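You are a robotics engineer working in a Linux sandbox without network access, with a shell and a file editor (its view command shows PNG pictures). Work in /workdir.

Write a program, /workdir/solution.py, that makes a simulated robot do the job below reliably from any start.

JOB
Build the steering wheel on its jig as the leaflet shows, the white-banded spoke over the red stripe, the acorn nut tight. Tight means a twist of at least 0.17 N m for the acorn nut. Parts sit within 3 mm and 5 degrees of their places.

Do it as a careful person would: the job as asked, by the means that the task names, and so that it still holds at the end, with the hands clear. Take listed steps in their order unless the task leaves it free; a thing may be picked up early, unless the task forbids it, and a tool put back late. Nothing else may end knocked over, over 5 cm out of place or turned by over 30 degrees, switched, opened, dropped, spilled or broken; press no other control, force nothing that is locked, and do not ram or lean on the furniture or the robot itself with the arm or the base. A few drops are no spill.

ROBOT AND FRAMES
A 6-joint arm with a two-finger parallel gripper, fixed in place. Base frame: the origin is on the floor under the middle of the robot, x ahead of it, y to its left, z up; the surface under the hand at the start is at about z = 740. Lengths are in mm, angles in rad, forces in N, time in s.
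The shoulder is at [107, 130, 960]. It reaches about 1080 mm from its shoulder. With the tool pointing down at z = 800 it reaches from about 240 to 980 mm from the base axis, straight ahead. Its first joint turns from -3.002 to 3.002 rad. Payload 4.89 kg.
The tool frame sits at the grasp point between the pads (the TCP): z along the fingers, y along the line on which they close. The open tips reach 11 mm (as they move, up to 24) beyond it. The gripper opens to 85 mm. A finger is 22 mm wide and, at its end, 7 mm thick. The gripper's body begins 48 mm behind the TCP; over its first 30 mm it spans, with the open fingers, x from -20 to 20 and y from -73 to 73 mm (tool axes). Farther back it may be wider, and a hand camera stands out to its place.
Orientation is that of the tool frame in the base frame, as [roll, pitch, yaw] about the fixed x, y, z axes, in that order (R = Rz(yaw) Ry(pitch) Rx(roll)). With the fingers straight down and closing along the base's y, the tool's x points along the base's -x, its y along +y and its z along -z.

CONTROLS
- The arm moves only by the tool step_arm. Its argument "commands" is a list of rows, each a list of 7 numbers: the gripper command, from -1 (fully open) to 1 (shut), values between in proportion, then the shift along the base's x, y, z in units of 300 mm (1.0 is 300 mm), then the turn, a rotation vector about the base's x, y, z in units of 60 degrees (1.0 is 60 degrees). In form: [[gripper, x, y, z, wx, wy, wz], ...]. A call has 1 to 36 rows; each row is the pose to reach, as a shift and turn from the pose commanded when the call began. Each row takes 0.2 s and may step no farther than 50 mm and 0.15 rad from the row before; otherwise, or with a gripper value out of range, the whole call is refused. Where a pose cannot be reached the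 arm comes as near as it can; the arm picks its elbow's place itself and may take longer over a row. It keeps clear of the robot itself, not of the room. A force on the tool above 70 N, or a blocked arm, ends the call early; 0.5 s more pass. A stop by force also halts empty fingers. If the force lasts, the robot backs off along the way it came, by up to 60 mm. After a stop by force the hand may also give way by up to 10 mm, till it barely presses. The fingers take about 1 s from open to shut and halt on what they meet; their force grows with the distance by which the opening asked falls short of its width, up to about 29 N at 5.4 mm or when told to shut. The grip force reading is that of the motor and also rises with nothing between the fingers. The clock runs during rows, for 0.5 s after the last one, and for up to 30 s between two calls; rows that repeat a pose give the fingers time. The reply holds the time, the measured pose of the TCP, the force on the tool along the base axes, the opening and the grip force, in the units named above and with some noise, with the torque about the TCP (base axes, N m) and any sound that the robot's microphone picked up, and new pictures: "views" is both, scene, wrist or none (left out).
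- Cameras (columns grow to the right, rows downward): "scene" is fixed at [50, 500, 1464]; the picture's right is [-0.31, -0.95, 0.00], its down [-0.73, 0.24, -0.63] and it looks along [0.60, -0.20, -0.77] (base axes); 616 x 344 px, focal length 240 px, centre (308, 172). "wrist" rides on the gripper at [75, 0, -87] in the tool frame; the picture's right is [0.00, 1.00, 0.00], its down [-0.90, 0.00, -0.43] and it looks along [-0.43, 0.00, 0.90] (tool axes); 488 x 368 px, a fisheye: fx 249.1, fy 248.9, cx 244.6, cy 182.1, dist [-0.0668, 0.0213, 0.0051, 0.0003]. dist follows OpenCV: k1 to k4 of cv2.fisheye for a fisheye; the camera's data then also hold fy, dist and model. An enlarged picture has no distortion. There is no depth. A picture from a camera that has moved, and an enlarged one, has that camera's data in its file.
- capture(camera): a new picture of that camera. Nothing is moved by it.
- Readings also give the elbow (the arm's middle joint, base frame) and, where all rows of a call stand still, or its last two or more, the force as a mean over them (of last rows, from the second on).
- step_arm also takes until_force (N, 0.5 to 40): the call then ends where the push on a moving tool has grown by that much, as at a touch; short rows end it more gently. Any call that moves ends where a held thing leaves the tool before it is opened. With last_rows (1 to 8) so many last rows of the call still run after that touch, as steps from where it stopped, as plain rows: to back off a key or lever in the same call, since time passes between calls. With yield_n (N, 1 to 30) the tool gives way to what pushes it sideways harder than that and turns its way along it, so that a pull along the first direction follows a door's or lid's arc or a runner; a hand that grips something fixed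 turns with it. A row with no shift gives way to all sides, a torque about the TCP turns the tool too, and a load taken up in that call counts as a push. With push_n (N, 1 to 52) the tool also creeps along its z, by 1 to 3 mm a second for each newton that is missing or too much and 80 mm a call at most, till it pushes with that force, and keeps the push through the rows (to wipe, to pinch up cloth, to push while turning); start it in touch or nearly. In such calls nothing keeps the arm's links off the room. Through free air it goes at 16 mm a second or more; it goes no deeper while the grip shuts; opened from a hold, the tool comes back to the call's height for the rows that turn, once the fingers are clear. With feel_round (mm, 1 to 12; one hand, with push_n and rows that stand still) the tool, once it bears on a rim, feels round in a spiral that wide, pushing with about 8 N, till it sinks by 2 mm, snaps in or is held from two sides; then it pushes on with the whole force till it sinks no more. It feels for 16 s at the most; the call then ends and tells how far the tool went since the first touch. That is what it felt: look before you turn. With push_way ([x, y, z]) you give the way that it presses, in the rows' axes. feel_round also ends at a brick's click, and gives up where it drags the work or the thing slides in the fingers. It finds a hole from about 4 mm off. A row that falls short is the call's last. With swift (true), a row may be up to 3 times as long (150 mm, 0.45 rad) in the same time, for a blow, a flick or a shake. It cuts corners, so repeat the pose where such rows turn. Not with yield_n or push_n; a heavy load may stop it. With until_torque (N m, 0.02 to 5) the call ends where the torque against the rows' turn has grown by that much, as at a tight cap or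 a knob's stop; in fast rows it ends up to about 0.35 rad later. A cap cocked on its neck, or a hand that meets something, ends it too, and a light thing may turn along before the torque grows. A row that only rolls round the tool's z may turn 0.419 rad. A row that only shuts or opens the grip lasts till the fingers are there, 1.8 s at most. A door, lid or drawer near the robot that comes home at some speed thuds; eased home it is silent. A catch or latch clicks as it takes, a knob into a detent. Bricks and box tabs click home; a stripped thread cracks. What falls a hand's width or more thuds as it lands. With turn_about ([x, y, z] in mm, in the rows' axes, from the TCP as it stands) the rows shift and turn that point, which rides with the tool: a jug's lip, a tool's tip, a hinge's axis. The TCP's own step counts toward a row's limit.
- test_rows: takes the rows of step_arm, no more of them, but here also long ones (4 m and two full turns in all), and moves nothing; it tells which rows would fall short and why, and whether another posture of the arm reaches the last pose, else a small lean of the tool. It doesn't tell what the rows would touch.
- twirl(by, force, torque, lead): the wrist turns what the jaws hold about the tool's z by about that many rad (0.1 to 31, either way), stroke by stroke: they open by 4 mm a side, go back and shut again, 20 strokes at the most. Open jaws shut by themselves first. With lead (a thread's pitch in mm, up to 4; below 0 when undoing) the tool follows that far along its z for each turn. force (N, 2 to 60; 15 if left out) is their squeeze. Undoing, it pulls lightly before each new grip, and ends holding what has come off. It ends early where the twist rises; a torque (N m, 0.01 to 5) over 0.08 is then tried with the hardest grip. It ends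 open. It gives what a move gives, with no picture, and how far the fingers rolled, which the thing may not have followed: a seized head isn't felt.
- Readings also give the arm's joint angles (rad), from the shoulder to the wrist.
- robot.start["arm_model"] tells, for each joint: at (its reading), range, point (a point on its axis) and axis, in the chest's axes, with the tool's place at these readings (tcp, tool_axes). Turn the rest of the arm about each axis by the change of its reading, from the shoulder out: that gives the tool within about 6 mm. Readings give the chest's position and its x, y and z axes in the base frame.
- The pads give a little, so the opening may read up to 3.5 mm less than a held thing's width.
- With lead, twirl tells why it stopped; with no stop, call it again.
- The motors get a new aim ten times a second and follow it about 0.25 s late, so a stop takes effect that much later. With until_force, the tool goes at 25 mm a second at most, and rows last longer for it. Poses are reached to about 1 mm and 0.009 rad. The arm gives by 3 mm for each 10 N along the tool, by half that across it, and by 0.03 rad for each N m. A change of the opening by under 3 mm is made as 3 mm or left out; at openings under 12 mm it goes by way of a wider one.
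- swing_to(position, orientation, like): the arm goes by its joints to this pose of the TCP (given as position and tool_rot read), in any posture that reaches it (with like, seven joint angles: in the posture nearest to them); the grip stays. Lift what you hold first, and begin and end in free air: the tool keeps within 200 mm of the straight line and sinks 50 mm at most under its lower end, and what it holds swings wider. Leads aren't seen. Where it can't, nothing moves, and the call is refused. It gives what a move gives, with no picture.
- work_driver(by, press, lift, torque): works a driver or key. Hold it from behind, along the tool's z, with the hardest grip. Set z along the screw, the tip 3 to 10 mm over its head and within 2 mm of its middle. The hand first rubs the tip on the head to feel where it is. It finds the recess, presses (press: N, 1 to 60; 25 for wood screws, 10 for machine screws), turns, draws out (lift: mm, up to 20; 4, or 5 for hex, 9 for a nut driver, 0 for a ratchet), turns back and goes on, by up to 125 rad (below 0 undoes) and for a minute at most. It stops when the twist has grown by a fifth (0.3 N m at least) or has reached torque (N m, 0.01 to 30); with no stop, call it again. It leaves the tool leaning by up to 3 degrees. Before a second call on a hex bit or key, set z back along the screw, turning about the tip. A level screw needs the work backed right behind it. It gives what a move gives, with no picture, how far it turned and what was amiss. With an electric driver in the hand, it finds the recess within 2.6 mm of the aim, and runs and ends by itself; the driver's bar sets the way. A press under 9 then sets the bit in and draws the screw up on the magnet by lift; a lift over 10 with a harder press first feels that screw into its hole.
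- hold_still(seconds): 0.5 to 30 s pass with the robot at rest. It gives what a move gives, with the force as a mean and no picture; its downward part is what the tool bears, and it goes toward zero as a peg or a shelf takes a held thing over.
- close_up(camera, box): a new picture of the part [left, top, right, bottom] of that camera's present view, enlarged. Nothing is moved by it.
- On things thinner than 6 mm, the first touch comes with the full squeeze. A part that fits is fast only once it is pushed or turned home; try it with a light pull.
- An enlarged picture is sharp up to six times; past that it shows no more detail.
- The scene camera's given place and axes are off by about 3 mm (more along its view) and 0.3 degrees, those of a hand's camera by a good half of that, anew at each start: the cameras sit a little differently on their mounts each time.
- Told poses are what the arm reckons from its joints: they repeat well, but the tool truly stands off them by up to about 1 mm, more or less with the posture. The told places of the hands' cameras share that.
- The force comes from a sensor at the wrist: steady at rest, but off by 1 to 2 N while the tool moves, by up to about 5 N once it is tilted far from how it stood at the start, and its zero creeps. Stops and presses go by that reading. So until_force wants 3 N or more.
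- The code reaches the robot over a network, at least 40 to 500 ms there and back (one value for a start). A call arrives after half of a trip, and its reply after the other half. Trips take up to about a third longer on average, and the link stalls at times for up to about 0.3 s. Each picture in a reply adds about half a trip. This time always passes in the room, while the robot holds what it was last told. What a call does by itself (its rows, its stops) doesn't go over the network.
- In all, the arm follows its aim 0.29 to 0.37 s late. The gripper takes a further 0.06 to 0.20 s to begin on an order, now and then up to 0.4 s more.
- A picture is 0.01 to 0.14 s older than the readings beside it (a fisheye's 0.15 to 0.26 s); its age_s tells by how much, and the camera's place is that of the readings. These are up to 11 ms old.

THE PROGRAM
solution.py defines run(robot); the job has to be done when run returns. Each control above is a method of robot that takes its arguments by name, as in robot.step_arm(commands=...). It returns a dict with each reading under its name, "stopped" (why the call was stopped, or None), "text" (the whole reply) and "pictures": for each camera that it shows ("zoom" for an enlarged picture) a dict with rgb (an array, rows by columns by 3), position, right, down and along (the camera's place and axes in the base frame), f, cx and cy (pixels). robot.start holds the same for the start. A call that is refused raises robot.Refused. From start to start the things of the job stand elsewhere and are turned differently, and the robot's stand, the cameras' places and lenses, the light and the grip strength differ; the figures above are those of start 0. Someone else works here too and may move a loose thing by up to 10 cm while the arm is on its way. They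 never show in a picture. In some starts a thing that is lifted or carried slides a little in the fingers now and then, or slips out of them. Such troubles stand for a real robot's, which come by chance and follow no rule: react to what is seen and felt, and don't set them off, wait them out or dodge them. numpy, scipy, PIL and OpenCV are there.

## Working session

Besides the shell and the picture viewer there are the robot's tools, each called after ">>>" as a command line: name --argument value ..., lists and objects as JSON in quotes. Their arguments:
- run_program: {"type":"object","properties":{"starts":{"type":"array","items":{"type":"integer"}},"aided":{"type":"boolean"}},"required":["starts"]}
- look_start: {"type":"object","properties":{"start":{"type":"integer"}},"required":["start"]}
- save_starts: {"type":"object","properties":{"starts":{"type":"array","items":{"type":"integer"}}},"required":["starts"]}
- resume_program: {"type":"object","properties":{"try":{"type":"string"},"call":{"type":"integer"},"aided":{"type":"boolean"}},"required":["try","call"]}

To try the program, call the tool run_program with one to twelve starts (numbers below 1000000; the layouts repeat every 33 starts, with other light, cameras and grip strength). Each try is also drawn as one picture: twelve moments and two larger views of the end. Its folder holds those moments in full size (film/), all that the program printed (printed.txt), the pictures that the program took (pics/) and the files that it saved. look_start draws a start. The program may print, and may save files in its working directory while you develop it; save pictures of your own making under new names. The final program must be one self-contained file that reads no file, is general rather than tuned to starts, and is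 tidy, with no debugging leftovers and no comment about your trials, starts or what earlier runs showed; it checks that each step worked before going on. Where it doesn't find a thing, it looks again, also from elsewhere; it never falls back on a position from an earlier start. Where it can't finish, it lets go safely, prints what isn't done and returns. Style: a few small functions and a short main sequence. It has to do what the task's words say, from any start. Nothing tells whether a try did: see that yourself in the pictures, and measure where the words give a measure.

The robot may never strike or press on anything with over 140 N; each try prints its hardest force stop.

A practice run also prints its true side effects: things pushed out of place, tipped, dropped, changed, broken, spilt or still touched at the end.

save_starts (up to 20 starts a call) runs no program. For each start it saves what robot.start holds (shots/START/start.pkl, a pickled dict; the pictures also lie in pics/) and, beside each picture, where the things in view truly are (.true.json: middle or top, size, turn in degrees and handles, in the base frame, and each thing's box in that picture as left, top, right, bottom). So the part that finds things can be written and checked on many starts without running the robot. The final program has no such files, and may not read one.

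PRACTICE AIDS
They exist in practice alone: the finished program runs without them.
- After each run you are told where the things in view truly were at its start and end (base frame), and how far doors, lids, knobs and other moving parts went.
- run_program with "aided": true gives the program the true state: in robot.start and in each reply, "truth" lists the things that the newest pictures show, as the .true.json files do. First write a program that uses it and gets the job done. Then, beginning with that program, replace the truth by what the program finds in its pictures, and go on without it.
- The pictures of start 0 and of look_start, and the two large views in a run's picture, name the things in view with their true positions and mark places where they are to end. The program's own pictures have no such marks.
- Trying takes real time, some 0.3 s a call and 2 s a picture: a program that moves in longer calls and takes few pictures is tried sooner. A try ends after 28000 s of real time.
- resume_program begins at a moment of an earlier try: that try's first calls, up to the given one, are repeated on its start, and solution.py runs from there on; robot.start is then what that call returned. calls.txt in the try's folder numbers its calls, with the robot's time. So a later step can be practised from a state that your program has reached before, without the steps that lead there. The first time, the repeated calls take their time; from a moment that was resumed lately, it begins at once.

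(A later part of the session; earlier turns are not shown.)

```bash
cd /workdir && ls && cat build.py && wc -l core.py edges.py parts.py bench.py main.py && cat core.py
```

```text
a.png
bench.py
build.py
core.py
dev.py
devlib.py
ed.py
edges.py
exp_hang.py
exp_nut.py
exp_nut2.py
exp_slip.py
exp_stop.py
exp_turn.py
exp_window.py
inj.py
inj2.py
jigs.pkl
king.pkl
lay.py
lay2.py
m.png
main.py
main_look.py
meas1.py
meas2.py
off.py
off1.py
off2.py
off3.py
off4.py
off5.py
old
old2
old3
old4
parts.py
pic.py
pics
rep.py
rep2.py
res.py
resume.py
runs
sheet.py
shots
show.py
solution.py
start0
t1.py
t10.py
t2.py
t3.py
t348.py
t348b.py
t4.py
t5.py
t6.py
t7.py
t8.py
t9.py
t_cast.py
t_col.py
t_con.py
t_k2.py
t_king.py
t_nut.py
t_nut2.py
t_nut3.py
t_nut4.py
t_sh.py
t_str.py
t_sur.py
t_sur2.py
t_x.py
tile.py
import sys
final = 'final' in sys.argv
s = ''.join(open(f).read() for f in ('core.py', 'edges.py', 'parts.py', 'bench.py', 'main.py'))
if final:
    s = ''.join(l for l in s.splitlines(True) if not l.rstrip().endswith('#D'))
else:
    s += open('dev.py').read()
    for extra in sys.argv[1:]: s += open(extra).read()
open('solution.py', 'w').write(s)
compile(s, 'solution.py', 'exec')
  267 core.py
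  133 edges.py
  247 parts.py
  202 bench.py
  525 main.py
 1374 total
"""Builds the steering wheel on its jig: king spoke, five spokes, six felloes, hub plate, acorn nut."""
from collections import namedtuple
from itertools import cycle, product

import cv2
import numpy as np
from scipy.ndimage import maximum_filter1d
from scipy.spatial.transform import Rotation

TABLE = 740.0
FIRST_AXIS = np.array([60.0, 0.0, 960.0])
ARM_LENGTH, WRIST_SIDE, WRIST_OUT, TOOL_LENGTH = 817.0, 133.0, 100.0, 242.0
ROLL_RANGE = 3.04


class Trouble(Exception):
    """A step did not work."""


# ---------------------------------------------------------------- poses

def pose(x=0.0, y=0.0, z=0.0, yaw=0.0, pitch=0.0, roll=0.0):
    T = np.eye(4)
    T[:3, :3] = Rotation.from_euler('xyz', [roll, pitch, yaw]).as_matrix()
    T[:3, 3] = x, y, z
    return T


def nudge(change):
    T = np.eye(4)
    T[:3, :3] = cv2.Rodrigues(np.array(change[3:6], float))[0]
    T[:3, 3] = change[:3]
    return T


def apply(T, points):
    return np.asarray(points, float) @ T[:3, :3].T + T[:3, 3]


def yaw_of(T):
    return np.arctan2(T[1, 0], T[0, 0])


def at_height(T, z):
    return pose(z=z - T[2, 3]) @ T


def raised(T, by):
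    return pose(z=by) @ T


def flat(T):
    return pose(T[0, 3], T[1, 3], TABLE, yaw_of(T))


def span(half, step):
    return np.arange(-half, half + 1e-9, step)


def ramp(values, low, high):
    return np.clip((values - low) / (high - low), 0, 1)


inv = np.linalg.inv
DOWN = pose(roll=np.pi)


def posture(T):
    """The arm's stretch (1 is straight), its last joint's angle and its wrist's height for a tool pose."""
    wrist = T[:3, 3] - TOOL_LENGTH * T[:3, 2] - FIRST_AXIS
    swing = np.arctan2(wrist[1], wrist[0]) - np.arcsin(min(1, WRIST_SIDE / np.hypot(*wrist[:2])))
    side = np.array([-np.sin(swing), np.cos(swing), 0])
    out = np.cross(T[:3, 2], side)
    out /= np.linalg.norm(out)
    wrist -= WRIST_OUT * out + WRIST_SIDE * side
    return np.linalg.norm(wrist) / ARM_LENGTH, np.arctan2(out @ T[:3, 1], -out @ T[:3, 0]), wrist[2] + FIRST_AXIS[2]


def reachable(T, least_stretch=0.0):
    stretch, roll, wrist = posture(T)
    return least_stretch < stretch < 0.992 and abs(roll) < ROLL_RANGE and wrist > TABLE + 105


def tip_length(opening):
    """How far the finger tips stand beyond the TCP."""
    return np.sqrt(57.0 ** 2 - (opening / 2 - 5.5) ** 2) - 32.7


# ---------------------------------------------------------------- pictures

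class View:
    """A picture with the pose of its camera and of the tool."""

    def __init__(self, picture, tool=None, opening=None):
        self.lens = picture
        self.rgb = picture['rgb']
        self.camera = np.eye(4)
        self.camera[:3] = np.column_stack([picture[key] for key in ('right', 'down', 'along', 'position')])
        self.tool, self.opening = tool, opening
        self.log = np.log(cv2.GaussianBlur(self.rgb.astype(np.float32), (0, 0), 0.7) + 12)

    def pixels(self, points, mount=np.eye(4)):
        x, y, z = np.moveaxis(apply(inv(self.camera @ mount), points), -1, 0)
        lens = self.lens
        if lens.get('model') == 'fisheye':
            radius = np.hypot(x, y) + 1e-9
            angle = np.minimum(np.arctan2(radius, z), 1.5)
            scale, corner = angle * np.polyval([*lens['dist'][::-1], 1], angle ** 2) / radius, 0.5
        else:
            scale, corner = 1 / np.maximum(z, 1), 0.0
        return np.stack([lens['cx'] + lens['f'] * x * scale,
                         lens['cy'] + lens.get('fy', lens['f']) * y * scale], -1) - corner

    def sample(self, pixels):
        pixels = pixels.astype(np.float32)
        return cv2.remap(self.log, pixels[..., 0], pixels[..., 1], cv2.INTER_LINEAR,
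                         borderMode=cv2.BORDER_REPLICATE)

    def shows(self, points):
        """Which points are in the picture and not behind the gripper."""
        pixels = self.pixels(points)
        size = np.array(self.rgb.shape[1::-1])
        seen = ((pixels > 3) & (pixels < size - 4)).all(-1)
        if self.tool is None:
            return seen
        if self.lens.get('model') == 'fisheye':
            seen &= np.linalg.norm(pixels - [self.lens['cx'], self.lens['cy']], axis=-1) < self.lens['f']
        eye = apply(inv(self.tool), self.camera[:3, 3])
        ray = apply(inv(self.tool), points) - eye
        for x in (21, 13, 4, -4, -13):
            part = (x - eye[0]) / np.minimum(ray[..., 0], -1e-3)
            y, z = np.abs(eye[1] + part * ray[..., 1]), eye[2] + part * ray[..., 2]
            gap = np.minimum(self.opening / 2 - 1.5, np.maximum(6, 10 + 0.8 * (z + 46)))
            end = tip_length(self.opening) + 2 if x < 20 else -12
            seen &= ~((part < 1) & (z < end) & ((y > gap) | (z < -53)))
        return seen


def grid(frame, half_x, half_y, step, z):
    x, y = np.meshgrid(np.arange(-half_x, half_x + 1e-6, step), np.arange(-half_y, half_y + 1e-6, step))
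    return apply(frame, np.stack([x, y, np.full_like(x, z)], -1))


# ---------------------------------------------------------------- the arm

class Arm:
    def __init__(self, robot):
        self.robot = robot
        self.grip, self.load = -1.0, None
        self.mount = np.eye(4)
        self.eyes, self.drift = [], np.eye(4)
        self.read(robot.start)

    def read(self, reply):
        self.reply = reply
        self.tool = self.drift @ pose(*reply['position'], *reply['tool_rot'][::-1])
        self.opening = reply['gripper_width']
        if reply['stopped'] and 'asked' not in reply['stopped'] and 'left the tool' not in reply['stopped']: note('  STOPPED', reply['stopped'][:90], reply['time'])  #D
        return reply['stopped']

    def call(self, control, **arguments):
        """Works a control; gives the reason if it ended early."""
        try:
            return self.read(control(**arguments)) or ''
        except self.robot.Refused as refusal:
            raise Trouble(f'a move was refused: {refusal}')

    def follow(self, poses, **options):
        """Runs through tool poses, one a row; gives the reason if it was stopped."""
        for first in range(0, len(poses), 36):
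            rows = []
            for T in poses[first:first + 36]:
                turn = Rotation.from_matrix(T[:3, :3] @ self.tool[:3, :3].T).as_rotvec()
                rows.append([self.grip, *((T - self.tool)[:3, 3] / 300).tolist(), *(turn / np.radians(60)).tolist()])
            if self.call(self.robot.step_arm, commands=rows, **options):
                return self.reply['stopped']

    def move(self, *goals, step=35.0, rest=1, **options):
        """Goes in straight lines through the goals, rolling the way that the last joint allows."""
        poses = [self.tool]
        for goal in goals:
            poses += line(poses[-1], goal, step)
        return self.follow(poses[1:] + poses[-1:] * rest, **options)

    def fingers(self, opening):
        self.grip = float(np.clip(1 - opening / 42.5, -1, 1))
        return self.follow([self.tool] * 2)

    def twirl(self, **options):
        """Turns what the jaws hold, stroke by stroke; gives the reason if it ended early."""
        stop = self.call(self.robot.twirl, force=20, **options)
        self.grip = 1.0 if self.reply['finger_force'] > 10 else 1 - self.opening / 42.5
        return stop

    def look(self):
        """A picture from the hand camera. The tool's told place is shifted to agree with the camera's."""
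        view = View(self.robot.capture(camera='wrist')['pictures']['wrist'], None, self.opening)
        told = inv(self.drift) @ self.tool
        if len(self.eyes) < 9:
            self.eyes.append(apply(inv(told), view.camera[:3, 3]))
        else:
            self.drift = pose(*(view.camera[:3, 3] - apply(told, np.mean(self.eyes, 0))))
        self.tool = view.tool = self.drift @ told
        view.camera = view.camera @ self.mount
        return view


def line(start, goal, step):
    """Poses from start to goal that a row each can take."""
    roll = posture(start)[1], posture(goal)[1]
    bare = [T @ pose(yaw=-angle) for T, angle in zip((start, goal), roll)]
    turn = Rotation.from_matrix(bare[0][:3, :3].T @ bare[1][:3, :3]).as_rotvec()
    spin = np.linalg.norm(turn + [0, 0, roll[1] - roll[0]]) + 0.3 * np.linalg.norm(turn[:2])
    count = int(max(1, np.ceil(np.linalg.norm((goal - start)[:3, 3]) / step), np.ceil(spin / 0.115)))
    poses = []
    for part in np.arange(1, count + 1) / count:
        T = bare[0] @ nudge([0, 0, 0, *(turn * part)]) @ pose(yaw=roll[0] + (roll[1] - roll[0]) * part)
        T[:3, 3] = start[:3, 3] + (goal - start)[:3, 3] * part
        poses.append(T)
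    return poses


# ---------------------------------------------------------------- the jig

def spot_jig(view):
    """The middle of the wooden ring with the brass hub in it, roughly."""
    points = grid(pose(500, 0), 600, 1000, 3, TABLE + 24)
    colour = view.sample(view.pixels(points))
    seen = view.shows(points)
    red = np.clip(colour[..., 0] - colour[..., 1], 0, 0.5) * seen
    yellow = np.clip(colour[..., 1] - colour[..., 2], 0, 0.8) * seen
    radius = np.linalg.norm(grid(pose(), 132, 132, 3, 0), axis=-1)

    def ring(inner, outer):
        band = (radius > inner) & (radius < outer)
        return band / band.sum()

    score = np.minimum(cv2.filter2D(red, -1, ring(100, 128) - ring(55, 88)),
                       cv2.filter2D(yellow, -1, ring(10, 45) - ring(55, 88)))
    best = np.unravel_index(score.argmax(), score.shape)
    return points[best][:2] if score[best] > 0.12 else None


def stripe_way(view, middle):
    angles = np.radians(np.arange(360))
    radii = np.arange(58, 88, 4.0)[:, None]
    points = np.stack([middle[0] + radii * np.cos(angles), middle[1] + radii * np.sin(angles),
                       np.full((len(radii), 360), TABLE + 12)], -1)
    colour = view.sample(view.pixels(points))
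    red = ((colour[..., 0] + colour[..., 2] - 2 * colour[..., 1]) * view.shows(points)).mean(0)
    red = np.convolve(np.tile(red - np.median(red), 3), np.ones(25) / 25, 'same')[360:720]
    return angles[red.argmax()] if red.max() > 0.3 else None


def over(point, height, yaw, ahead=45.0):
    """The tool pose that puts the point in the clear middle of the hand camera's view."""
    T = pose(point[0], point[1], height, yaw) @ pose(x=-ahead) @ DOWN
    while posture(T)[0] > 0.98:
        inward = (FIRST_AXIS - T[:3, 3]) * [1, 1, 0]
        T = pose(*(10 * inward / np.linalg.norm(inward))) @ T
    return T


def facing_robot(point):
    """The tool yaw at which the last joint stands mid-range."""
    way = np.asarray(point[:2]) - FIRST_AXIS[:2]
    return np.arctan2(way[1], way[0]) - np.arcsin(WRIST_SIDE / np.hypot(*way)) + np.pi
```

```bash
cd /workdir && cat edges.py parts.py
```

```text
# ---------------------------------------------------------------- edge models and their fit

def arc(radius, first, last, count=25, centre=(0.0, 0.0)):
    angles = np.radians(np.linspace(first, last, count))
    return centre + radius * np.column_stack([np.cos(angles), np.sin(angles)])


def box(x0, x1, half):
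    return np.array([[x0, -half], [x1, -half], [x1, half], [x0, half], [x0, -half]], float)


def edge(path, z, spacing=1.5, foot=False):
    """Rows of point, tangent and the way from which the edge shows, along an anticlockwise path."""
    path = np.asarray(path, float)
    run = np.r_[0, np.cumsum(np.linalg.norm(np.diff(path, axis=0), axis=1))]
    count = max(2, int(run[-1] / spacing))
    along = (np.arange(count) + 0.5) * run[-1] / count

    def at(s):
        return np.column_stack([np.interp(s, run, path[:, 0]), np.interp(s, run, path[:, 1]), np.full(count, z)])

    tangent = at(along + 0.2) - at(along - 0.2)
    tangent /= np.linalg.norm(tangent, axis=1)[:, None]
    facing = np.cross(tangent, [0, 0, 1]) if foot else np.tile([0, 0, 1.0], (count, 1))
    return np.hstack([at(along), tangent, facing])


def circle(radius, z, centre=(0.0, 0.0), spacing=0.7, foot=False):
    return edge(arc(radius, 0, 360, 73, centre), z, spacing, foot)


def moved(T, edges):
    return np.hstack([apply(T, edges[:, :3]), edges[:, 3:6] @ T[:3, :3].T, edges[:, 6:] @ T[:3, :3].T])


def sixfold(edges):
    return np.vstack([moved(pose(yaw=k * np.pi / 3), edges) for k in range(6)])


def nearest_edges(view, pixels, normals, reach):
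    """How far along its normal each pixel lies from a colour edge, and that edge's strength."""
    steps = np.arange(-np.ceil(reach.max()) - 1, np.ceil(reach.max()) + 1.1, 0.5)
    across = pixels[:, None] + steps[:, None] * normals[:, None]
    tangents = (normals[:, ::-1] * [1, -1])[:, None]
    profile = sum(view.sample(across + shift * tangents) for shift in (-1.2, 0, 1.2)) / 3
    slope = np.linalg.norm(profile[:, 2:] - profile[:, :-2], axis=-1)
    before, here, after, steps = slope[:, :-2], slope[:, 1:-1], slope[:, 2:], steps[2:-2]
    nearness = np.maximum(0, 1 - (steps / (reach[:, None] + 0.5)) ** 2)
    worth = np.sqrt(here) * nearness * (here >= before) * (here >= after)
    best = np.arange(len(pixels)), worth.argmax(1)
    bend = np.maximum(2 * here[best] - before[best] - after[best], 1e-6)
    offset = steps[best[1]] + np.clip(0.25 * (after[best] - before[best]) / bend, -0.3, 0.3)
    return offset, here[best] * (worth[best] > 0)


def match(view, edges, T, mount, reach):
    """Pairs the model's visible edge points with edges in the picture; misfits are in mm."""
    points = apply(T, edges[:, :3])
    sight = view.camera[:3, 3] - points
    distance = np.linalg.norm(sight, axis=1)
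    seen = view.shows(points) & ((edges[:, 6:] @ T[:3, :3].T * sight).sum(1) > 0.1 * distance)
    if seen.sum() < 10:
        return None
    pixels = view.pixels(points[seen], mount)
    tangents = view.pixels(apply(T, edges[seen, :3] + 0.1 * edges[seen, 3:6]), mount) - pixels
    normals = tangents[:, ::-1] * [1, -1] / np.linalg.norm(tangents, axis=1)[:, None]
    size = np.linalg.norm(view.pixels(points[seen] + view.camera[:3, 0], mount) - pixels, axis=1)
    offset, strength = nearest_edges(view, pixels, normals, np.maximum(reach * size, 1.2))
    found = pixels + offset[:, None] * normals

    def misfit(T, mount):
        return ((view.pixels(apply(T, edges[seen, :3]), mount) - found) * normals).sum(1) / size

    return misfit, ramp(strength, 0.015, 0.07), 1 / size


def fit(views, edges, guess, doubt, reaches=(3, 2, 1.4, 1, 0.7, 0.5, 0.5), hints=None):
    """The pose that lays the edges on the pictures, the camera's misplacement, and the share of edges met.

    doubt holds how far each of the pose's six numbers may be off, then those of the camera, if it is to be fitted.
    hints give a pose for each view at which the first pairing is made.
    """
    doubt = np.array(doubt, float)
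    change = np.zeros(len(doubt))

    def unpack(values):
        return guess @ nudge(values[:6]), nudge(values[6:]) if len(values) > 6 else np.eye(4)

    share = 0.0
    for reach in reaches:
        pairs = [match(view, edges, *((hints[k], np.eye(4)) if hints else unpack(change)), reach)
                 for k, view in enumerate(views)]
        pairs, hints = [pair for pair in pairs if pair], None
        if not pairs:
            return guess, np.eye(4), 0.0
        trust, grain = (np.concatenate([pair[k] for pair in pairs]) for k in (1, 2))

        def misfits(values):
            T, mount = unpack(values)
            return np.concatenate([pair[0](T, mount) for pair in pairs])

        error = misfits(change)
        slopes = np.column_stack([(misfits(change + step) - error) * 1e3 for step in np.diag(doubt) / 1e3])
        scale = np.maximum(0.35 * reach, 0.4 * grain)
        step = np.zeros(len(doubt))
        for _ in range(4):
            weight = trust / (1 + ((error + slopes @ step) / scale) ** 2) / (3 * scale) ** 2
            step = -np.linalg.solve(slopes.T * weight @ slopes + np.eye(len(doubt)),
                                    slopes.T * weight @ error + change / doubt)
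        change += step * doubt
        share = np.mean(trust * (np.abs(error + slopes @ step) < np.maximum(0.35, 0.8 * grain)))
    return *unpack(change), share


def search(view, edges, guess, *spans):
    """The best of many poses round the guess; spans list the values to try for each of the six numbers."""
    blurred = cv2.GaussianBlur(view.log, (0, 0), 0.8)
    slopes = [cv2.Sobel(blurred, cv2.CV_32F, *order, scale=1 / 8) for order in ((1, 0), (0, 1))]
    edges = edges[::max(1, len(edges) // 300)]
    changes = np.stack(np.meshgrid(*spans), -1).reshape(-1, 6)
    poses = np.array([guess @ nudge(change) for change in changes])
    turned = edges.reshape(-1, 3, 3) @ poses[:, None, :3, :3].swapaxes(-1, -2)
    points = turned[:, :, 0] + poses[:, None, :3, 3]
    seen = view.shows(points) & ((turned[:, :, 2] * (view.camera[:3, 3] - points)).sum(-1) > 0)
    pixels = view.pixels(points)
    tangents = view.pixels(points + 0.1 * turned[:, :, 1]) - pixels
    tangents /= np.linalg.norm(tangents, axis=-1, keepdims=True) + 1e-9
    across, down = (cv2.remap(slope, pixels.astype(np.float32), None, cv2.INTER_LINEAR) for slope in slopes)
    strength = np.linalg.norm(across * tangents[..., 1:] - down * tangents[..., :1], axis=-1)
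    scores = (np.tanh(strength / 0.08) * seen).sum(1) / np.maximum(seen.sum(1), 0.4 * len(edges))
    return poses[scores.argmax()]


# ---------------------------------------------------------------- the parts (z = 0 is the underside)

class Kind:
    """outline and edges give its shape, and marks are the edges that show only when it lies the right way up.

    spots are where and how the tool can stand on it, the best first. The jaws close to width, on faces that end
    at top, with their tips at floor. key is the hole to be lined up.
    """

    def __init__(self, name, count, outline, height, edges, marks, spots, width, top, floor, key=(0, 0, 0)):
        self.name, self.count, self.height, self.spots = name, count, height, spots
        self.plain, self.marks, self.edges = np.vstack(edges), marks, np.vstack(edges + marks)
        self.width, self.top, self.floor, self.key = width, top, floor, key
        self.outline = edge(np.vstack([outline, outline[:1]]), 0, 3)[:, :3]


class Part:
    """hold is the tool's pose in the part's frame; sag is how far a held part may reach below its underside."""

    def __init__(self, kind, T):
        self.kind, self.pose, self.sag = kind, T, 8.0
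        self.king, self.tipped, self.hold = False, False, None

    def outline(self):
        return apply(self.pose, self.kind.outline)


def spoke_kind():
    side = np.array([[-87.5, 9], [-53, 9], [-51, 7], [-42, 5.5], [-33, 8], [-18, 5.7], [-13, 7], [-11.5, 9], [30, 9],
                     [32, 7], [42, 5.7], [60, 7.6], [72, 8.3], [82.5, 6.8], [87.5, 2.6]])
    edges = [edge(box(-87.4, -53, 8.85), 18), edge(box(-11.4, 30.2, 8.85), 18),
             edge([[-53, 9], [-87.5, 9], [-87.5, -9], [-53, -9]], 0, 3, True),
             edge([[30, 9], [-11.5, 9]], 0, 3, True), edge([[-11.5, -9], [30, -9]], 0, 3, True),
             edge(np.vstack([[[68, 8.1]], side[-3:], side[:-4:-1] * [1, -1], [[68, -8.1]]]), 9, 2)]
    spots = [pose(x, 0, 0, yaw) for x in (9, 0, 19) for yaw in (np.pi, 0)]
    outline, hole = np.vstack([side * [1, -1], side[::-1]]), circle(3.3, 18, (-72, 0), 0.8)
    return Kind('spoke', 6, outline, 18, edges, [hole], spots, 18, 18, 1.5, (-72, 0, 0))


def felloe_kind():
    def bow(radius, first, last):
        return arc(radius, first, last, 25, (-114, 0))

    outline = np.vstack([bow(130, -29.75, 29.75), bow(98, 29.75, -29.75)])
    foot = np.vstack([bow(130, 5, 29.75), bow(98, 29.75, 6.5)])
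    edges = [edge(np.vstack([outline, outline[:1]]), 18, 3),
             edge(foot, 0, 5, True), edge(foot[::-1] * [1, -1], 0, 5, True),
             *(circle(4.1, 18, centre, 0.5) for centre in arc(114, -17, 17, 2, (-114, 0)))]
    inlay = [edge(bow(radius, -29, 29), 18, 2) for radius in (121, 125)]
    spots = [pose(-114) @ pose(yaw=np.radians(angle)) @ pose(114, 0, 0, yaw)
             for angle in (0, 8, -8, 16, -16, 23, -23) for yaw in (np.pi / 2, -np.pi / 2)]
    return Kind('felloe', 6, outline, 18, edges, inlay, spots, 32, 18, 1.5)


def plate_kind():
    edges = [circle(47, 4, spacing=3), circle(18, 14.5, spacing=1.5), circle(6.5, 15, spacing=0.5)]
    spots = [pose(yaw=angle) for angle in np.radians(np.arange(0, 360, 15))]
    return Kind('hub plate', 1, arc(47, 0, 350, 36), 15, edges, [], spots, 36, 15, 5.2)


def nut_kind():
    corners = arc(12 / np.cos(np.pi / 6), 30, 390, 7)
    shoulder = edge(corners, 14, 0.8, True)
    shoulder[:, 8] = 0.6
    spots = [pose(yaw=angle) for angle in np.radians(np.arange(30, 390, 60))]
    return Kind('acorn nut', 1, corners[:-1], 26, [shoulder, edge(corners, 0, 0.8, True)], [], spots, 24, 14, 1.5)


SPOKE, FELLOE, PLATE, NUT = spoke_kind(), felloe_kind(), plate_kind(), nut_kind()
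JIG_EDGES = sixfold(np.vstack([circle(2.5, 34, (33, 0)), edge(arc(47, 16, 44), 37, 2),
                               edge(arc(98, 7, 53, 5), 29, 3), edge(arc(130, 6, 54, 5), 29, 3),
                               *(circle(3.5, 40, centre, 1) for centre in arc(114, -17, 17, 2))]))


# ---------------------------------------------------------------- finding parts

CELL = 2.0
MAP_SIZE = (450.0, 780.0)
MAP = grid(pose(), *MAP_SIZE, CELL, 0)
RADIUS = np.hypot(MAP[..., 0], MAP[..., 1])
OFF_SPOKE = np.abs((np.degrees(np.arctan2(MAP[..., 1], MAP[..., 0])) + 30) % 60 - 30)
DOWELS = np.hypot(RADIUS - 114, 2 * (OFF_SPOKE - 17)) < 4
JIG_HEIGHTS = np.select([RADIUS < 8, RADIUS < 47, DOWELS, np.abs(RADIUS - 114) < 16, RADIUS < 150],
                        [64, 38, 41, 29, 12])
JIG_TOP = MAP + np.interp(RADIUS, [120, 200], [45, 22])[..., None] * [0, 0, 1]
BENCH_TOP = (MAP[..., 0] > -226) & (np.abs(MAP[..., 1]) < 680)
UNCLUTTERED = BENCH_TOP & (MAP[..., 0] < 225)


def cells(jig, points):
    """Column and row of points on the bench's map, which has the jig in its middle and x along the stripe."""
    return (apply(inv(jig), points)[..., :2] + MAP_SIZE) / CELL


def tint(view, jig, points):
    """How much redder and how much yellower than the bare bench the view shows the points."""
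    bench = grid(jig, 200, 640, 10, 0).reshape(-1, 3)
    bench = bench[view.shows(bench) & (np.linalg.norm(bench - jig[:3, 3], axis=1) > 160)]
    bench = bench[np.argsort(np.linalg.norm(bench - view.camera[:3, 3], axis=1))[:1200]]
    bare = np.median(-np.diff(view.sample(view.pixels(bench[None]))), (0, 1)) if len(bench) else 0
    return -np.diff(view.sample(view.pixels(points))) - bare


def chart(views, jig):
    """The views' tints laid on the bench's map, and how steeply the best of them looks down on each cell."""
    points = grid(jig, *MAP_SIZE, CELL, 15)
    total, weight, steepest = np.zeros((*points.shape[:2], 2)), np.full(points.shape[:2], 1e-9), 0
    for view in views:
        sight = view.camera[:3, 3] - points
        steep = sight[..., 2] / np.linalg.norm(sight, axis=-1)
        steep *= (steep > 0.55) & view.shows(points)
        total += tint(view, jig, points) * steep[..., None] ** 10
        weight += steep ** 10
        steepest = np.maximum(steepest, steep)
    return (total / weight[..., None]).astype(np.float32), steepest


def coloured(tints):
    """How surely the tints are those of wood or brass."""
    return ramp(np.hypot(1.4 * np.maximum(tints[..., 0], 0), tints[..., 1]), 0.05, 0.12)


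def brassy(tints):
    """How surely the tints are those of brass, which pales where it glares."""
    return np.maximum(ramp(tints[..., 1], 0.3, 0.45), 0.6 * ramp(tints[..., 1] - tints[..., 0], 0.06, 0.14))


def disc(radius):
    return cv2.getStructuringElement(cv2.MORPH_ELLIPSE, (2 * int(radius / CELL) + 1,) * 2)


def fill(image, corners, value):
    return cv2.fillPoly(image, [np.round(corners * 8).astype(np.int32)], value, shift=3)


def shapes(kind, colour, middles, least):
    """Cells among the middles round which the kind's outline stands out in colour: (score, column, row, yaw)."""
    half = int((np.linalg.norm(kind.outline, axis=1).max() + 12) / CELL)
    colour = colour.astype(np.float32)
    best, turns = np.zeros_like(colour), np.zeros_like(colour)
    for yaw in np.radians(np.arange(0, {SPOKE: 180, FELLOE: 360}.get(kind, 1), 4)):
        corners = apply(pose(yaw=yaw), kind.outline)[:, :2] / CELL + half
        inside = fill(np.zeros((2 * half + 1,) * 2, np.uint8), corners, 1)
        around = cv2.dilate(inside, disc(10)) - cv2.dilate(inside, disc(4))
        stencil = inside / inside.sum() - 0.8 * around / around.sum()
        score = cv2.filter2D(colour, -1, stencil, borderType=cv2.BORDER_CONSTANT)
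        turns[score > best] = yaw
        best = np.maximum(best, score)
    rows, columns = np.nonzero((best == cv2.dilate(best, disc(14))) & (best > least) & middles)
    return [(best[r, c], c, r, turns[r, c]) for r, c in zip(rows, columns)]


def detect(kinds, tints, steep, open_cells, jig):
    """The parts of these kinds that lie in the open cells of the map."""
    open_cells = open_cells & (steep > 0)
    if not open_cells.any():
        return []
    left, top, width, height = cv2.boundingRect(open_cells.astype(np.uint8))
    window = np.s_[top:top + height, left:left + width]
    brass, wood = (colour(tints[window]) * open_cells[window] for colour in (brassy, coloured))
    found = [(score + bonus, kind, column, row, yaw)
             for kind, colour, bonus in ((PLATE, brass, 1), (FELLOE, wood, 0), (SPOKE, wood, 0), (NUT, brass, 0.2))
             if kind in kinds
             for score, column, row, yaw in shapes(kind, colour, (open_cells & (steep > 0.72))[window], 0.5)]
    parts, taken = [], ~open_cells
    for score, kind, column, row, yaw in sorted(found, key=lambda item: -item[0]):
        part = Part(kind, jig @ pose(*(np.array([left + column, top + row]) * CELL - MAP_SIZE), 0, yaw))
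        area = fill(np.zeros(taken.shape, np.uint8), cells(jig, part.outline()), 1) > 0
        if taken[area].mean() < 0.2:
            parts.append(part)
            taken = taken | area
    return parts


def contrast(view, marks):
    """By how much each colour is brighter on the outer side of each mark than on its inner side."""
    sides = marks[:, :3] + np.multiply.outer([-1.5, 1.5], np.cross(marks[:, 3:6], marks[:, 6:]))
    inside, outside = view.sample(view.pixels(sides))
    return outside - inside


def nut_lie(view, jig, place):
    """Matches the nut's silhouette: its place, and whether it is tipped. If so, its dome leans along x."""
    ground, ways = grid(place, 26, 26, 0.5, 13), arc(1, 0, 345, 24)
    yellow = np.maximum(tint(view, jig, ground)[..., 1], 0)
    seen = (ground[yellow >= 0.4 * np.percentile(yellow, 90), :2] @ ways.T).max(0)
    dome = [np.c_[arc(11.5 * np.cos(up), 0, 340, 18), np.full(18, 12 * np.sin(up))] for up in span(0.6, 0.3) + 0.9]
    body = np.vstack([NUT.outline, NUT.outline - [0, 0, 14], *dome])
    eye, results = view.camera[:3, 3], []
    for tilt, yaw, spin in product(np.radians([0, 90, 110, 130, 155, 180]), span(3.1, 0.1), (0, np.pi / 6)):
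        lie = pose(0, 0, 12 if tilt else 14, yaw, tilt) @ pose(yaw=spin)
        rays = apply(place @ lie, body) - eye
        misfit = seen - ((eye + rays * (TABLE + 13 - eye[2]) / rays[:, 2:])[:, :2] @ ways.T).max(0)
        shift = misfit @ ways / 12
        error = np.std(misfit - ways @ shift)
        if tilt > 3:
            hole = moved(pose(*shift) @ place @ lie @ pose(z=-14, roll=np.pi), circle(6, 0))
            error += 0.2 - 0.4 * (np.percentile(contrast(view, hole)[:, 1], 25) > 0.2)
        results.append((error, tilt, yaw, *shift))
    _, tilt, yaw, *shift = min(results)
    return (pose(*shift) @ place @ pose(yaw=yaw), True) if tilt else (place, False)


def sharpen(view, part):
    """Corrects a stray part's rough place and way round, if its edges can be made out."""
    edges = part.kind.plain
    tries = [search(view, edges, part.pose @ pose(yaw=turn), span(14, 2), span(14, 2), 0, 0, 0, span(0.16, 0.04))
             for turn in (0, np.pi)]
    fits = [fit([view], edges, T, [3, 3, 2, 0.05, 0.05, 0.1], (2, 1.4, 1, 0.7, 0.5)) for T in tries]
    T, _, share = max(fits, key=lambda result: result[2])
    part.seen = '%.2f %.2f' % (fits[0][2], fits[1][2])  #D
    if share > 0.54:
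        part.pose = at_height(flat(T), part.pose[2, 3])


def banded(view, jig, spoke, near):
    """Whether the spoke wears the white band. From afar its ends may be mixed up, so either one counts."""
    redness = min(np.median(tint(view, jig, grid(spoke @ pose(x), 6, 4, 1, 14))[..., 0])
                  for x in ([54] if near else [54, -54]))
    return redness < (0.045 if near else 0.08)


def refine(view, jig, part):
    """Sets the lying part's exact pose, and from near by its way up; tells whether the view bears the part out."""
    kind = part.kind
    turns = {SPOKE: np.r_[span(0.06, 0.03), span(0.06, 0.03) + np.pi], FELLOE: span(0.08, 0.04),
             NUT: span(0.5, 0.1), PLATE: 0}[kind]
    shifts = span(7.5 if kind is SPOKE else 4.5, 1.5), span(4.5, 1.5)
    tries = [search(view, kind.plain, part.pose, *shifts, 0, 0, 0, turn)
             for turn in np.split(np.atleast_1d(turns), 2 if kind is SPOKE else 1)]
    fits = [fit([view], kind.plain, T, [3, 3, 0.3, 0.001, 0.001, 0.1], (2, 1.4, 1, 0.7, 0.5)) for T in tries]
    T, _, share = max(fits, key=lambda result: result[2])
    near = np.linalg.norm((view.camera - T)[:3, 3]) < 230
    marked = kind.marks and np.median(np.linalg.norm(contrast(view, moved(T, np.vstack(kind.marks))), axis=1))
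    upright = marked > (0.5 if kind is SPOKE else 0.16) if kind.marks else share > 0.42
    fitted = share > 0.42 or near and upright
    if fitted:
        part.pose = flat(T)
        part.king = kind is SPOKE and banded(view, jig, part.pose, near)
    if near:
        part.tipped = not upright
    if near and kind is NUT and share < 0.7:
        part.pose, part.tipped = nut_lie(view, jig, part.pose)
    part.seen = '%.2f %.2f' % (share, marked or 9)  #D
    return fitted
```

```bash
cd /workdir && cat bench.py
```

```text
# ---------------------------------------------------------------- the work place

def find_jig(arm):
    """Looks for the jig, then measures it, and the hand camera's misplacement, from three sides."""
    guess = spot_jig(View(arm.robot.start['pictures']['scene']))
    elsewhere = list(FIRST_AXIS[:2] + arc(550, -60, 100, 5))
    for place in elsewhere if guess is None else [guess] + elsewhere:
        arm.move(over(place, TABLE + 300, facing_robot(place), 10))
        views = [arm.look()]
        middle = spot_jig(views[0])
        way = None if middle is None else stripe_way(views[0], middle)
        if way is None:
            continue
        jig = pose(*middle, TABLE, way)
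        arm.move(over(middle, TABLE + 300, facing_robot(middle), 10))
        for height, turn, ahead in ((170, 0, 45), (88, -2.1, 105), (88, 0, 105), (88, 2.1, 105)):
            arm.move(over(middle, TABLE + height, facing_robot(middle) + turn, ahead))
            views.append(arm.look())
        hints = [fit([view], JIG_EDGES, search(view, JIG_EDGES, jig, span(9, 1.5), span(9, 1.5), span(3, 3), 0, 0,
                                               span(0.04, 0.02)), [3, 3, 3, 0.005, 0.005, 0.03])[0] for view in views]
        jig, mount, share = fit(views, JIG_EDGES, flat(hints[1]),
                                [5, 5, 0.05, 0.002, 0.002, 0.05, 1.5, 1.5, 2.5, 0.004, 0.004, 0.004],
                                (2, 2, 1.4, 1, 0.7, 0.5, 0.5), hints)
        arm.move(at_height(arm.tool, TABLE + 290))
        note('jig share', share)  #D
        if share > 0.5:
            arm.mount = mount
            return flat(jig)
    raise Trouble('the jig was not found')


def leaflet_heights(tints):
    """The leaflet on the map: a slope that rises from its white front edge."""
    white = ramp(-tints[..., 1], 0.03, 0.1).astype(np.float32)
    found = []
    for yaw in span(0.4, 0.02):
        x, y, _ = np.moveaxis(grid(pose(yaw=-yaw), 110, 220, CELL, 0), -1, 0)
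        behind, before = ((np.abs(x - middle) < 8) & (np.abs(y) < 210) for middle in (8, -12))
        score = cv2.filter2D(white, -1, behind / behind.sum() - before / before.sum(), borderType=cv2.BORDER_CONSTANT)
        score[MAP[..., 0] < 170] = 0
        found.append((score.max(), pose(*MAP.reshape(-1, 3)[score.argmax()], yaw)))
    score, frame = max(found, key=lambda item: item[0])
    x, y, _ = np.moveaxis(apply(inv(frame), MAP), -1, 0)
    return np.clip(2.6 * (x + 6), 0, 270) * (np.abs(y) < 225) * (score > 0.25)


def hand(opening):
    """Points on the outside of the hand, in the tool's frame."""
    tip, half = tip_length(opening), opening / 2
    slices = [(11, 11, half, half + 7.5, tip, 3), (11, 11, half, half + 9, tip - 8, 4),
              (12, 12, half, half + 14, tip - 20, 6), (20, 20, half, half + 28, tip - 40, 10),
              (20, 20, 0, 73, -48, 12), (74, 94, 0, 45, -76, 12), (74, 94, 0, 45, -120, 20), (50, 50, 0, 50, -180, 25)]
    points = np.array([(x, y, z) for back, front, inner, outer, z, step in slices
                       for x in np.linspace(-back, front, 2 + int((back + front) / step))
                       for y in np.linspace(inner, outer, 2 + int((outer - inner) / step))])
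    return np.vstack([points, points * [1, -1, 1]])


def lacking(parts):
    """The kinds of which the wheel needs more than there are among the parts."""
    return [kind for kind in (SPOKE, FELLOE, PLATE, NUT) if sum(part.kind is kind for part in parts) < kind.count]


class Bench:
    """What stands where: the jig, the leaflet, the loose parts and those built in."""

    def __init__(self, arm):
        self.arm = arm
        self.jig = find_jig(arm)
        self.loose, self.built, self.failed_grips = [], [], []
        self.leaflet, self.shifts = 0.0, cycle((0, 60, -60, 30, -30))
        for _ in range(2):
            if self.missing():
                self.survey()
        self.bare = self.before = self.look_at_jig()

    def survey(self):
        """Looks over the whole bench, each time from other places; gives the views."""
        views = []
        for y in np.array([540, 305, 70, -165, -400]) + next(self.shifts):
            self.travel(over(apply(self.jig, [0, y, 0]), TABLE + 290, yaw_of(self.jig) + np.pi / 2, 75))
            views.append(self.arm.look())
        self.leaflet = leaflet_heights(chart(views, self.jig)[0])
        self.update(views)
        return views

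    def look_round(self, point):
        """Looks over the bench near the point, from two sides; gives the views."""
        views = []
        for turn in (-1.2, 1.2):
            self.travel(over(point, TABLE + 220, facing_robot(point) + turn))
            views.append(self.arm.look())
        self.update(views)
        return views

    def look_at_jig(self):
        self.travel(over(self.jig[:3, 3], TABLE + 390, facing_robot(self.jig[:3, 3]), 0))
        return self.arm.look()

    def update(self, views, target=None):
        """Finds anew the loose parts that the views show well, and the target."""
        tints, steep = chart(views, self.jig)
        shown = [part for part in self.loose if part is target or (steep[self.area(part)] > 0.68).mean() > 0.9]
        self.loose = [part for part in self.loose if part not in shown]
        open_cells = (self.heights([]) == 0) & BENCH_TOP & self.unclaimed(8)
        for part in detect(lacking(self.built), tints, steep, open_cells, self.jig) + shown:
            view = min(views, key=lambda view: np.linalg.norm((view.camera - part.pose)[:2, 3])
                       + 1000 * (1 - view.shows(part.outline()).mean()))
            taken = self.heights(self.loose) > 0
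            if taken[self.area(part)].mean() < 0.3:
                there = refine(view, self.jig, part) or part in shown and coloured(tints)[self.area(part)].mean() > 0.7
                if there and taken[self.area(part)].mean() < 0.06:
                    self.loose.append(part)

    def area(self, part):
        return fill(np.zeros(RADIUS.shape, np.uint8), cells(self.jig, part.outline()), 1) > 0

    def unclaimed(self, margin):
        """The cells that lie farther than the margin from all known loose parts."""
        claimed = self.heights(self.loose) != self.heights([])
        return cv2.dilate(claimed.astype(np.uint8), disc(margin)) == 0

    def between_spokes(self, part, radius):
        """The pose at that radius in the middle of the gap between two spokes in which the part lies."""
        x, y, _ = apply(inv(self.jig), part.pose[:3, 3])
        return self.jig @ pose(yaw=np.radians(np.degrees(np.arctan2(y, x)) // 60 * 60 + 30)) @ pose(radius)

    def heights(self, parts):
        """The map of how high things stand: the jig, the leaflet, what is built and the given parts."""
        top = np.maximum(JIG_HEIGHTS, self.leaflet).astype(np.float32)
        for part in sorted(self.built + parts, key=lambda part: part.pose[2, 3]):
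            area = self.area(part)
            radius = np.linalg.norm(apply(inv(part.pose) @ self.jig, MAP[area])[:, :2], axis=1)
            height = np.where(radius > 19, 4, 15) if part.kind is PLATE else part.kind.height
            top[area] = np.maximum(top[area], part.pose[2, 3] - TABLE + height)
        return top

    def obstacles(self, margin, without=None):
        return cv2.dilate(self.heights([part for part in self.loose if part is not without]), disc(margin))

    def under(self, top, points):
        """What the map holds at the points' places."""
        column, row = np.moveaxis(np.round(cells(self.jig, points)).astype(int), -1, 0)
        return top[row.clip(0, top.shape[0] - 1), column.clip(0, top.shape[1] - 1)]

    def gap(self, top, points):
        """The least height of the points over the map."""
        return (points[:, 2] - TABLE - self.under(top, points)).min()

    def travel(self, goal):
        """Goes up, across and down to the goal, no higher than the hand and its load need to."""
        arm, top = self.arm, np.maximum(self.obstacles(12), 14)
        points = hand(arm.opening)
        if arm.load:
            points = np.vstack([points, apply(inv(arm.load.hold), arm.load.kind.outline - [0, 0, arm.load.sag])])
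        path = [arm.tool] + line(arm.tool, goal, 30)
        clear = maximum_filter1d([T[2, 3] + 10 - self.gap(top, apply(T, points)) for T in path], 5)
        heights = np.minimum(np.maximum.accumulate(np.maximum(clear, arm.tool[2, 3])),
                             np.maximum.accumulate(np.maximum(clear, goal[2, 3])[::-1])[::-1])
        if arm.move(*map(at_height, path, heights), goal):
            raise Trouble(f'the arm was stopped on its way: {arm.reply["stopped"]}')

    def missing(self):
        return lacking(self.loose + self.built)

    def changes(self, view, earlier):
        """Where on the map the view of the jig differs from the earlier one."""
        points = apply(self.jig, JIG_TOP)
        change = view.sample(view.pixels(points)) - earlier.sample(earlier.pixels(points))
        change = np.linalg.norm(change - np.median(change[RADIUS < 200], 0), axis=-1)
        keep('change', view, None, earlier.lens, earlier.camera)  #D
        return ramp(change, 0.12, 0.25) * view.shows(points) * (RADIUS < 260)

    def stray_in(self, tints, new, least):
        """The missing part that best accounts for what is new in the tints, if there is one."""
        new = new * UNCLUTTERED * self.unclaimed(6)
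        found = [(score, Part(kind, self.jig @ pose(*MAP[row, column], yaw))) for kind in self.missing()
                 for colour in [brassy(tints) if kind in (PLATE, NUT) else ramp(tints[..., 0], 0.1, 0.25)]
                 for score, column, row, yaw in shapes(kind, np.minimum(colour, 0.3 + new), UNCLUTTERED, least)]
        note('  STRAY look', [(round(float(s), 2), p.kind.name, local(self, p.pose)) for s, p in sorted(found, key=lambda f: -f[0])[:3]], self.arm.reply['time'])  #D
        keep('stray', self.before, None, tints.astype(np.float16), new.astype(np.float16))  #D
        return max(found, key=lambda item: item[0])[1] if found else None

    def find_stray(self, point):
        """Looks for a missing part that lies askew: on the jig, near the point, or farther off.

        If none shows, it gives the loose hub plate, which may be hiding it.
        """
        near, off_jig = self.look_round(point), self.heights([]) == 0
        note('  COUNT', len(self.loose) + len(self.built), [k.name for k in self.missing()])  #D
        if not self.missing():
            return None
        above, points = self.look_at_jig(), apply(self.jig, JIG_TOP)
        not_rim = np.maximum(self.changes(above, self.bare), np.abs(RADIUS - 114) > 22)
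        new = np.minimum(self.changes(above, self.before), not_rim)
        tints = [tint(view, self.jig, points) * view.shows(points)[..., None] for view in [above] + near]
        return (self.stray_in(tints[0], new, 0.5) or self.stray_in(np.max(tints, 0), new, 0.38)
                or self.stray_in(chart(near, self.jig)[0], off_jig, 0.38)
                or self.stray_in(chart(self.survey(), self.jig)[0], off_jig, 0.33)
                or next((part for part in self.loose if part.kind is PLATE and self.missing()), None))
```

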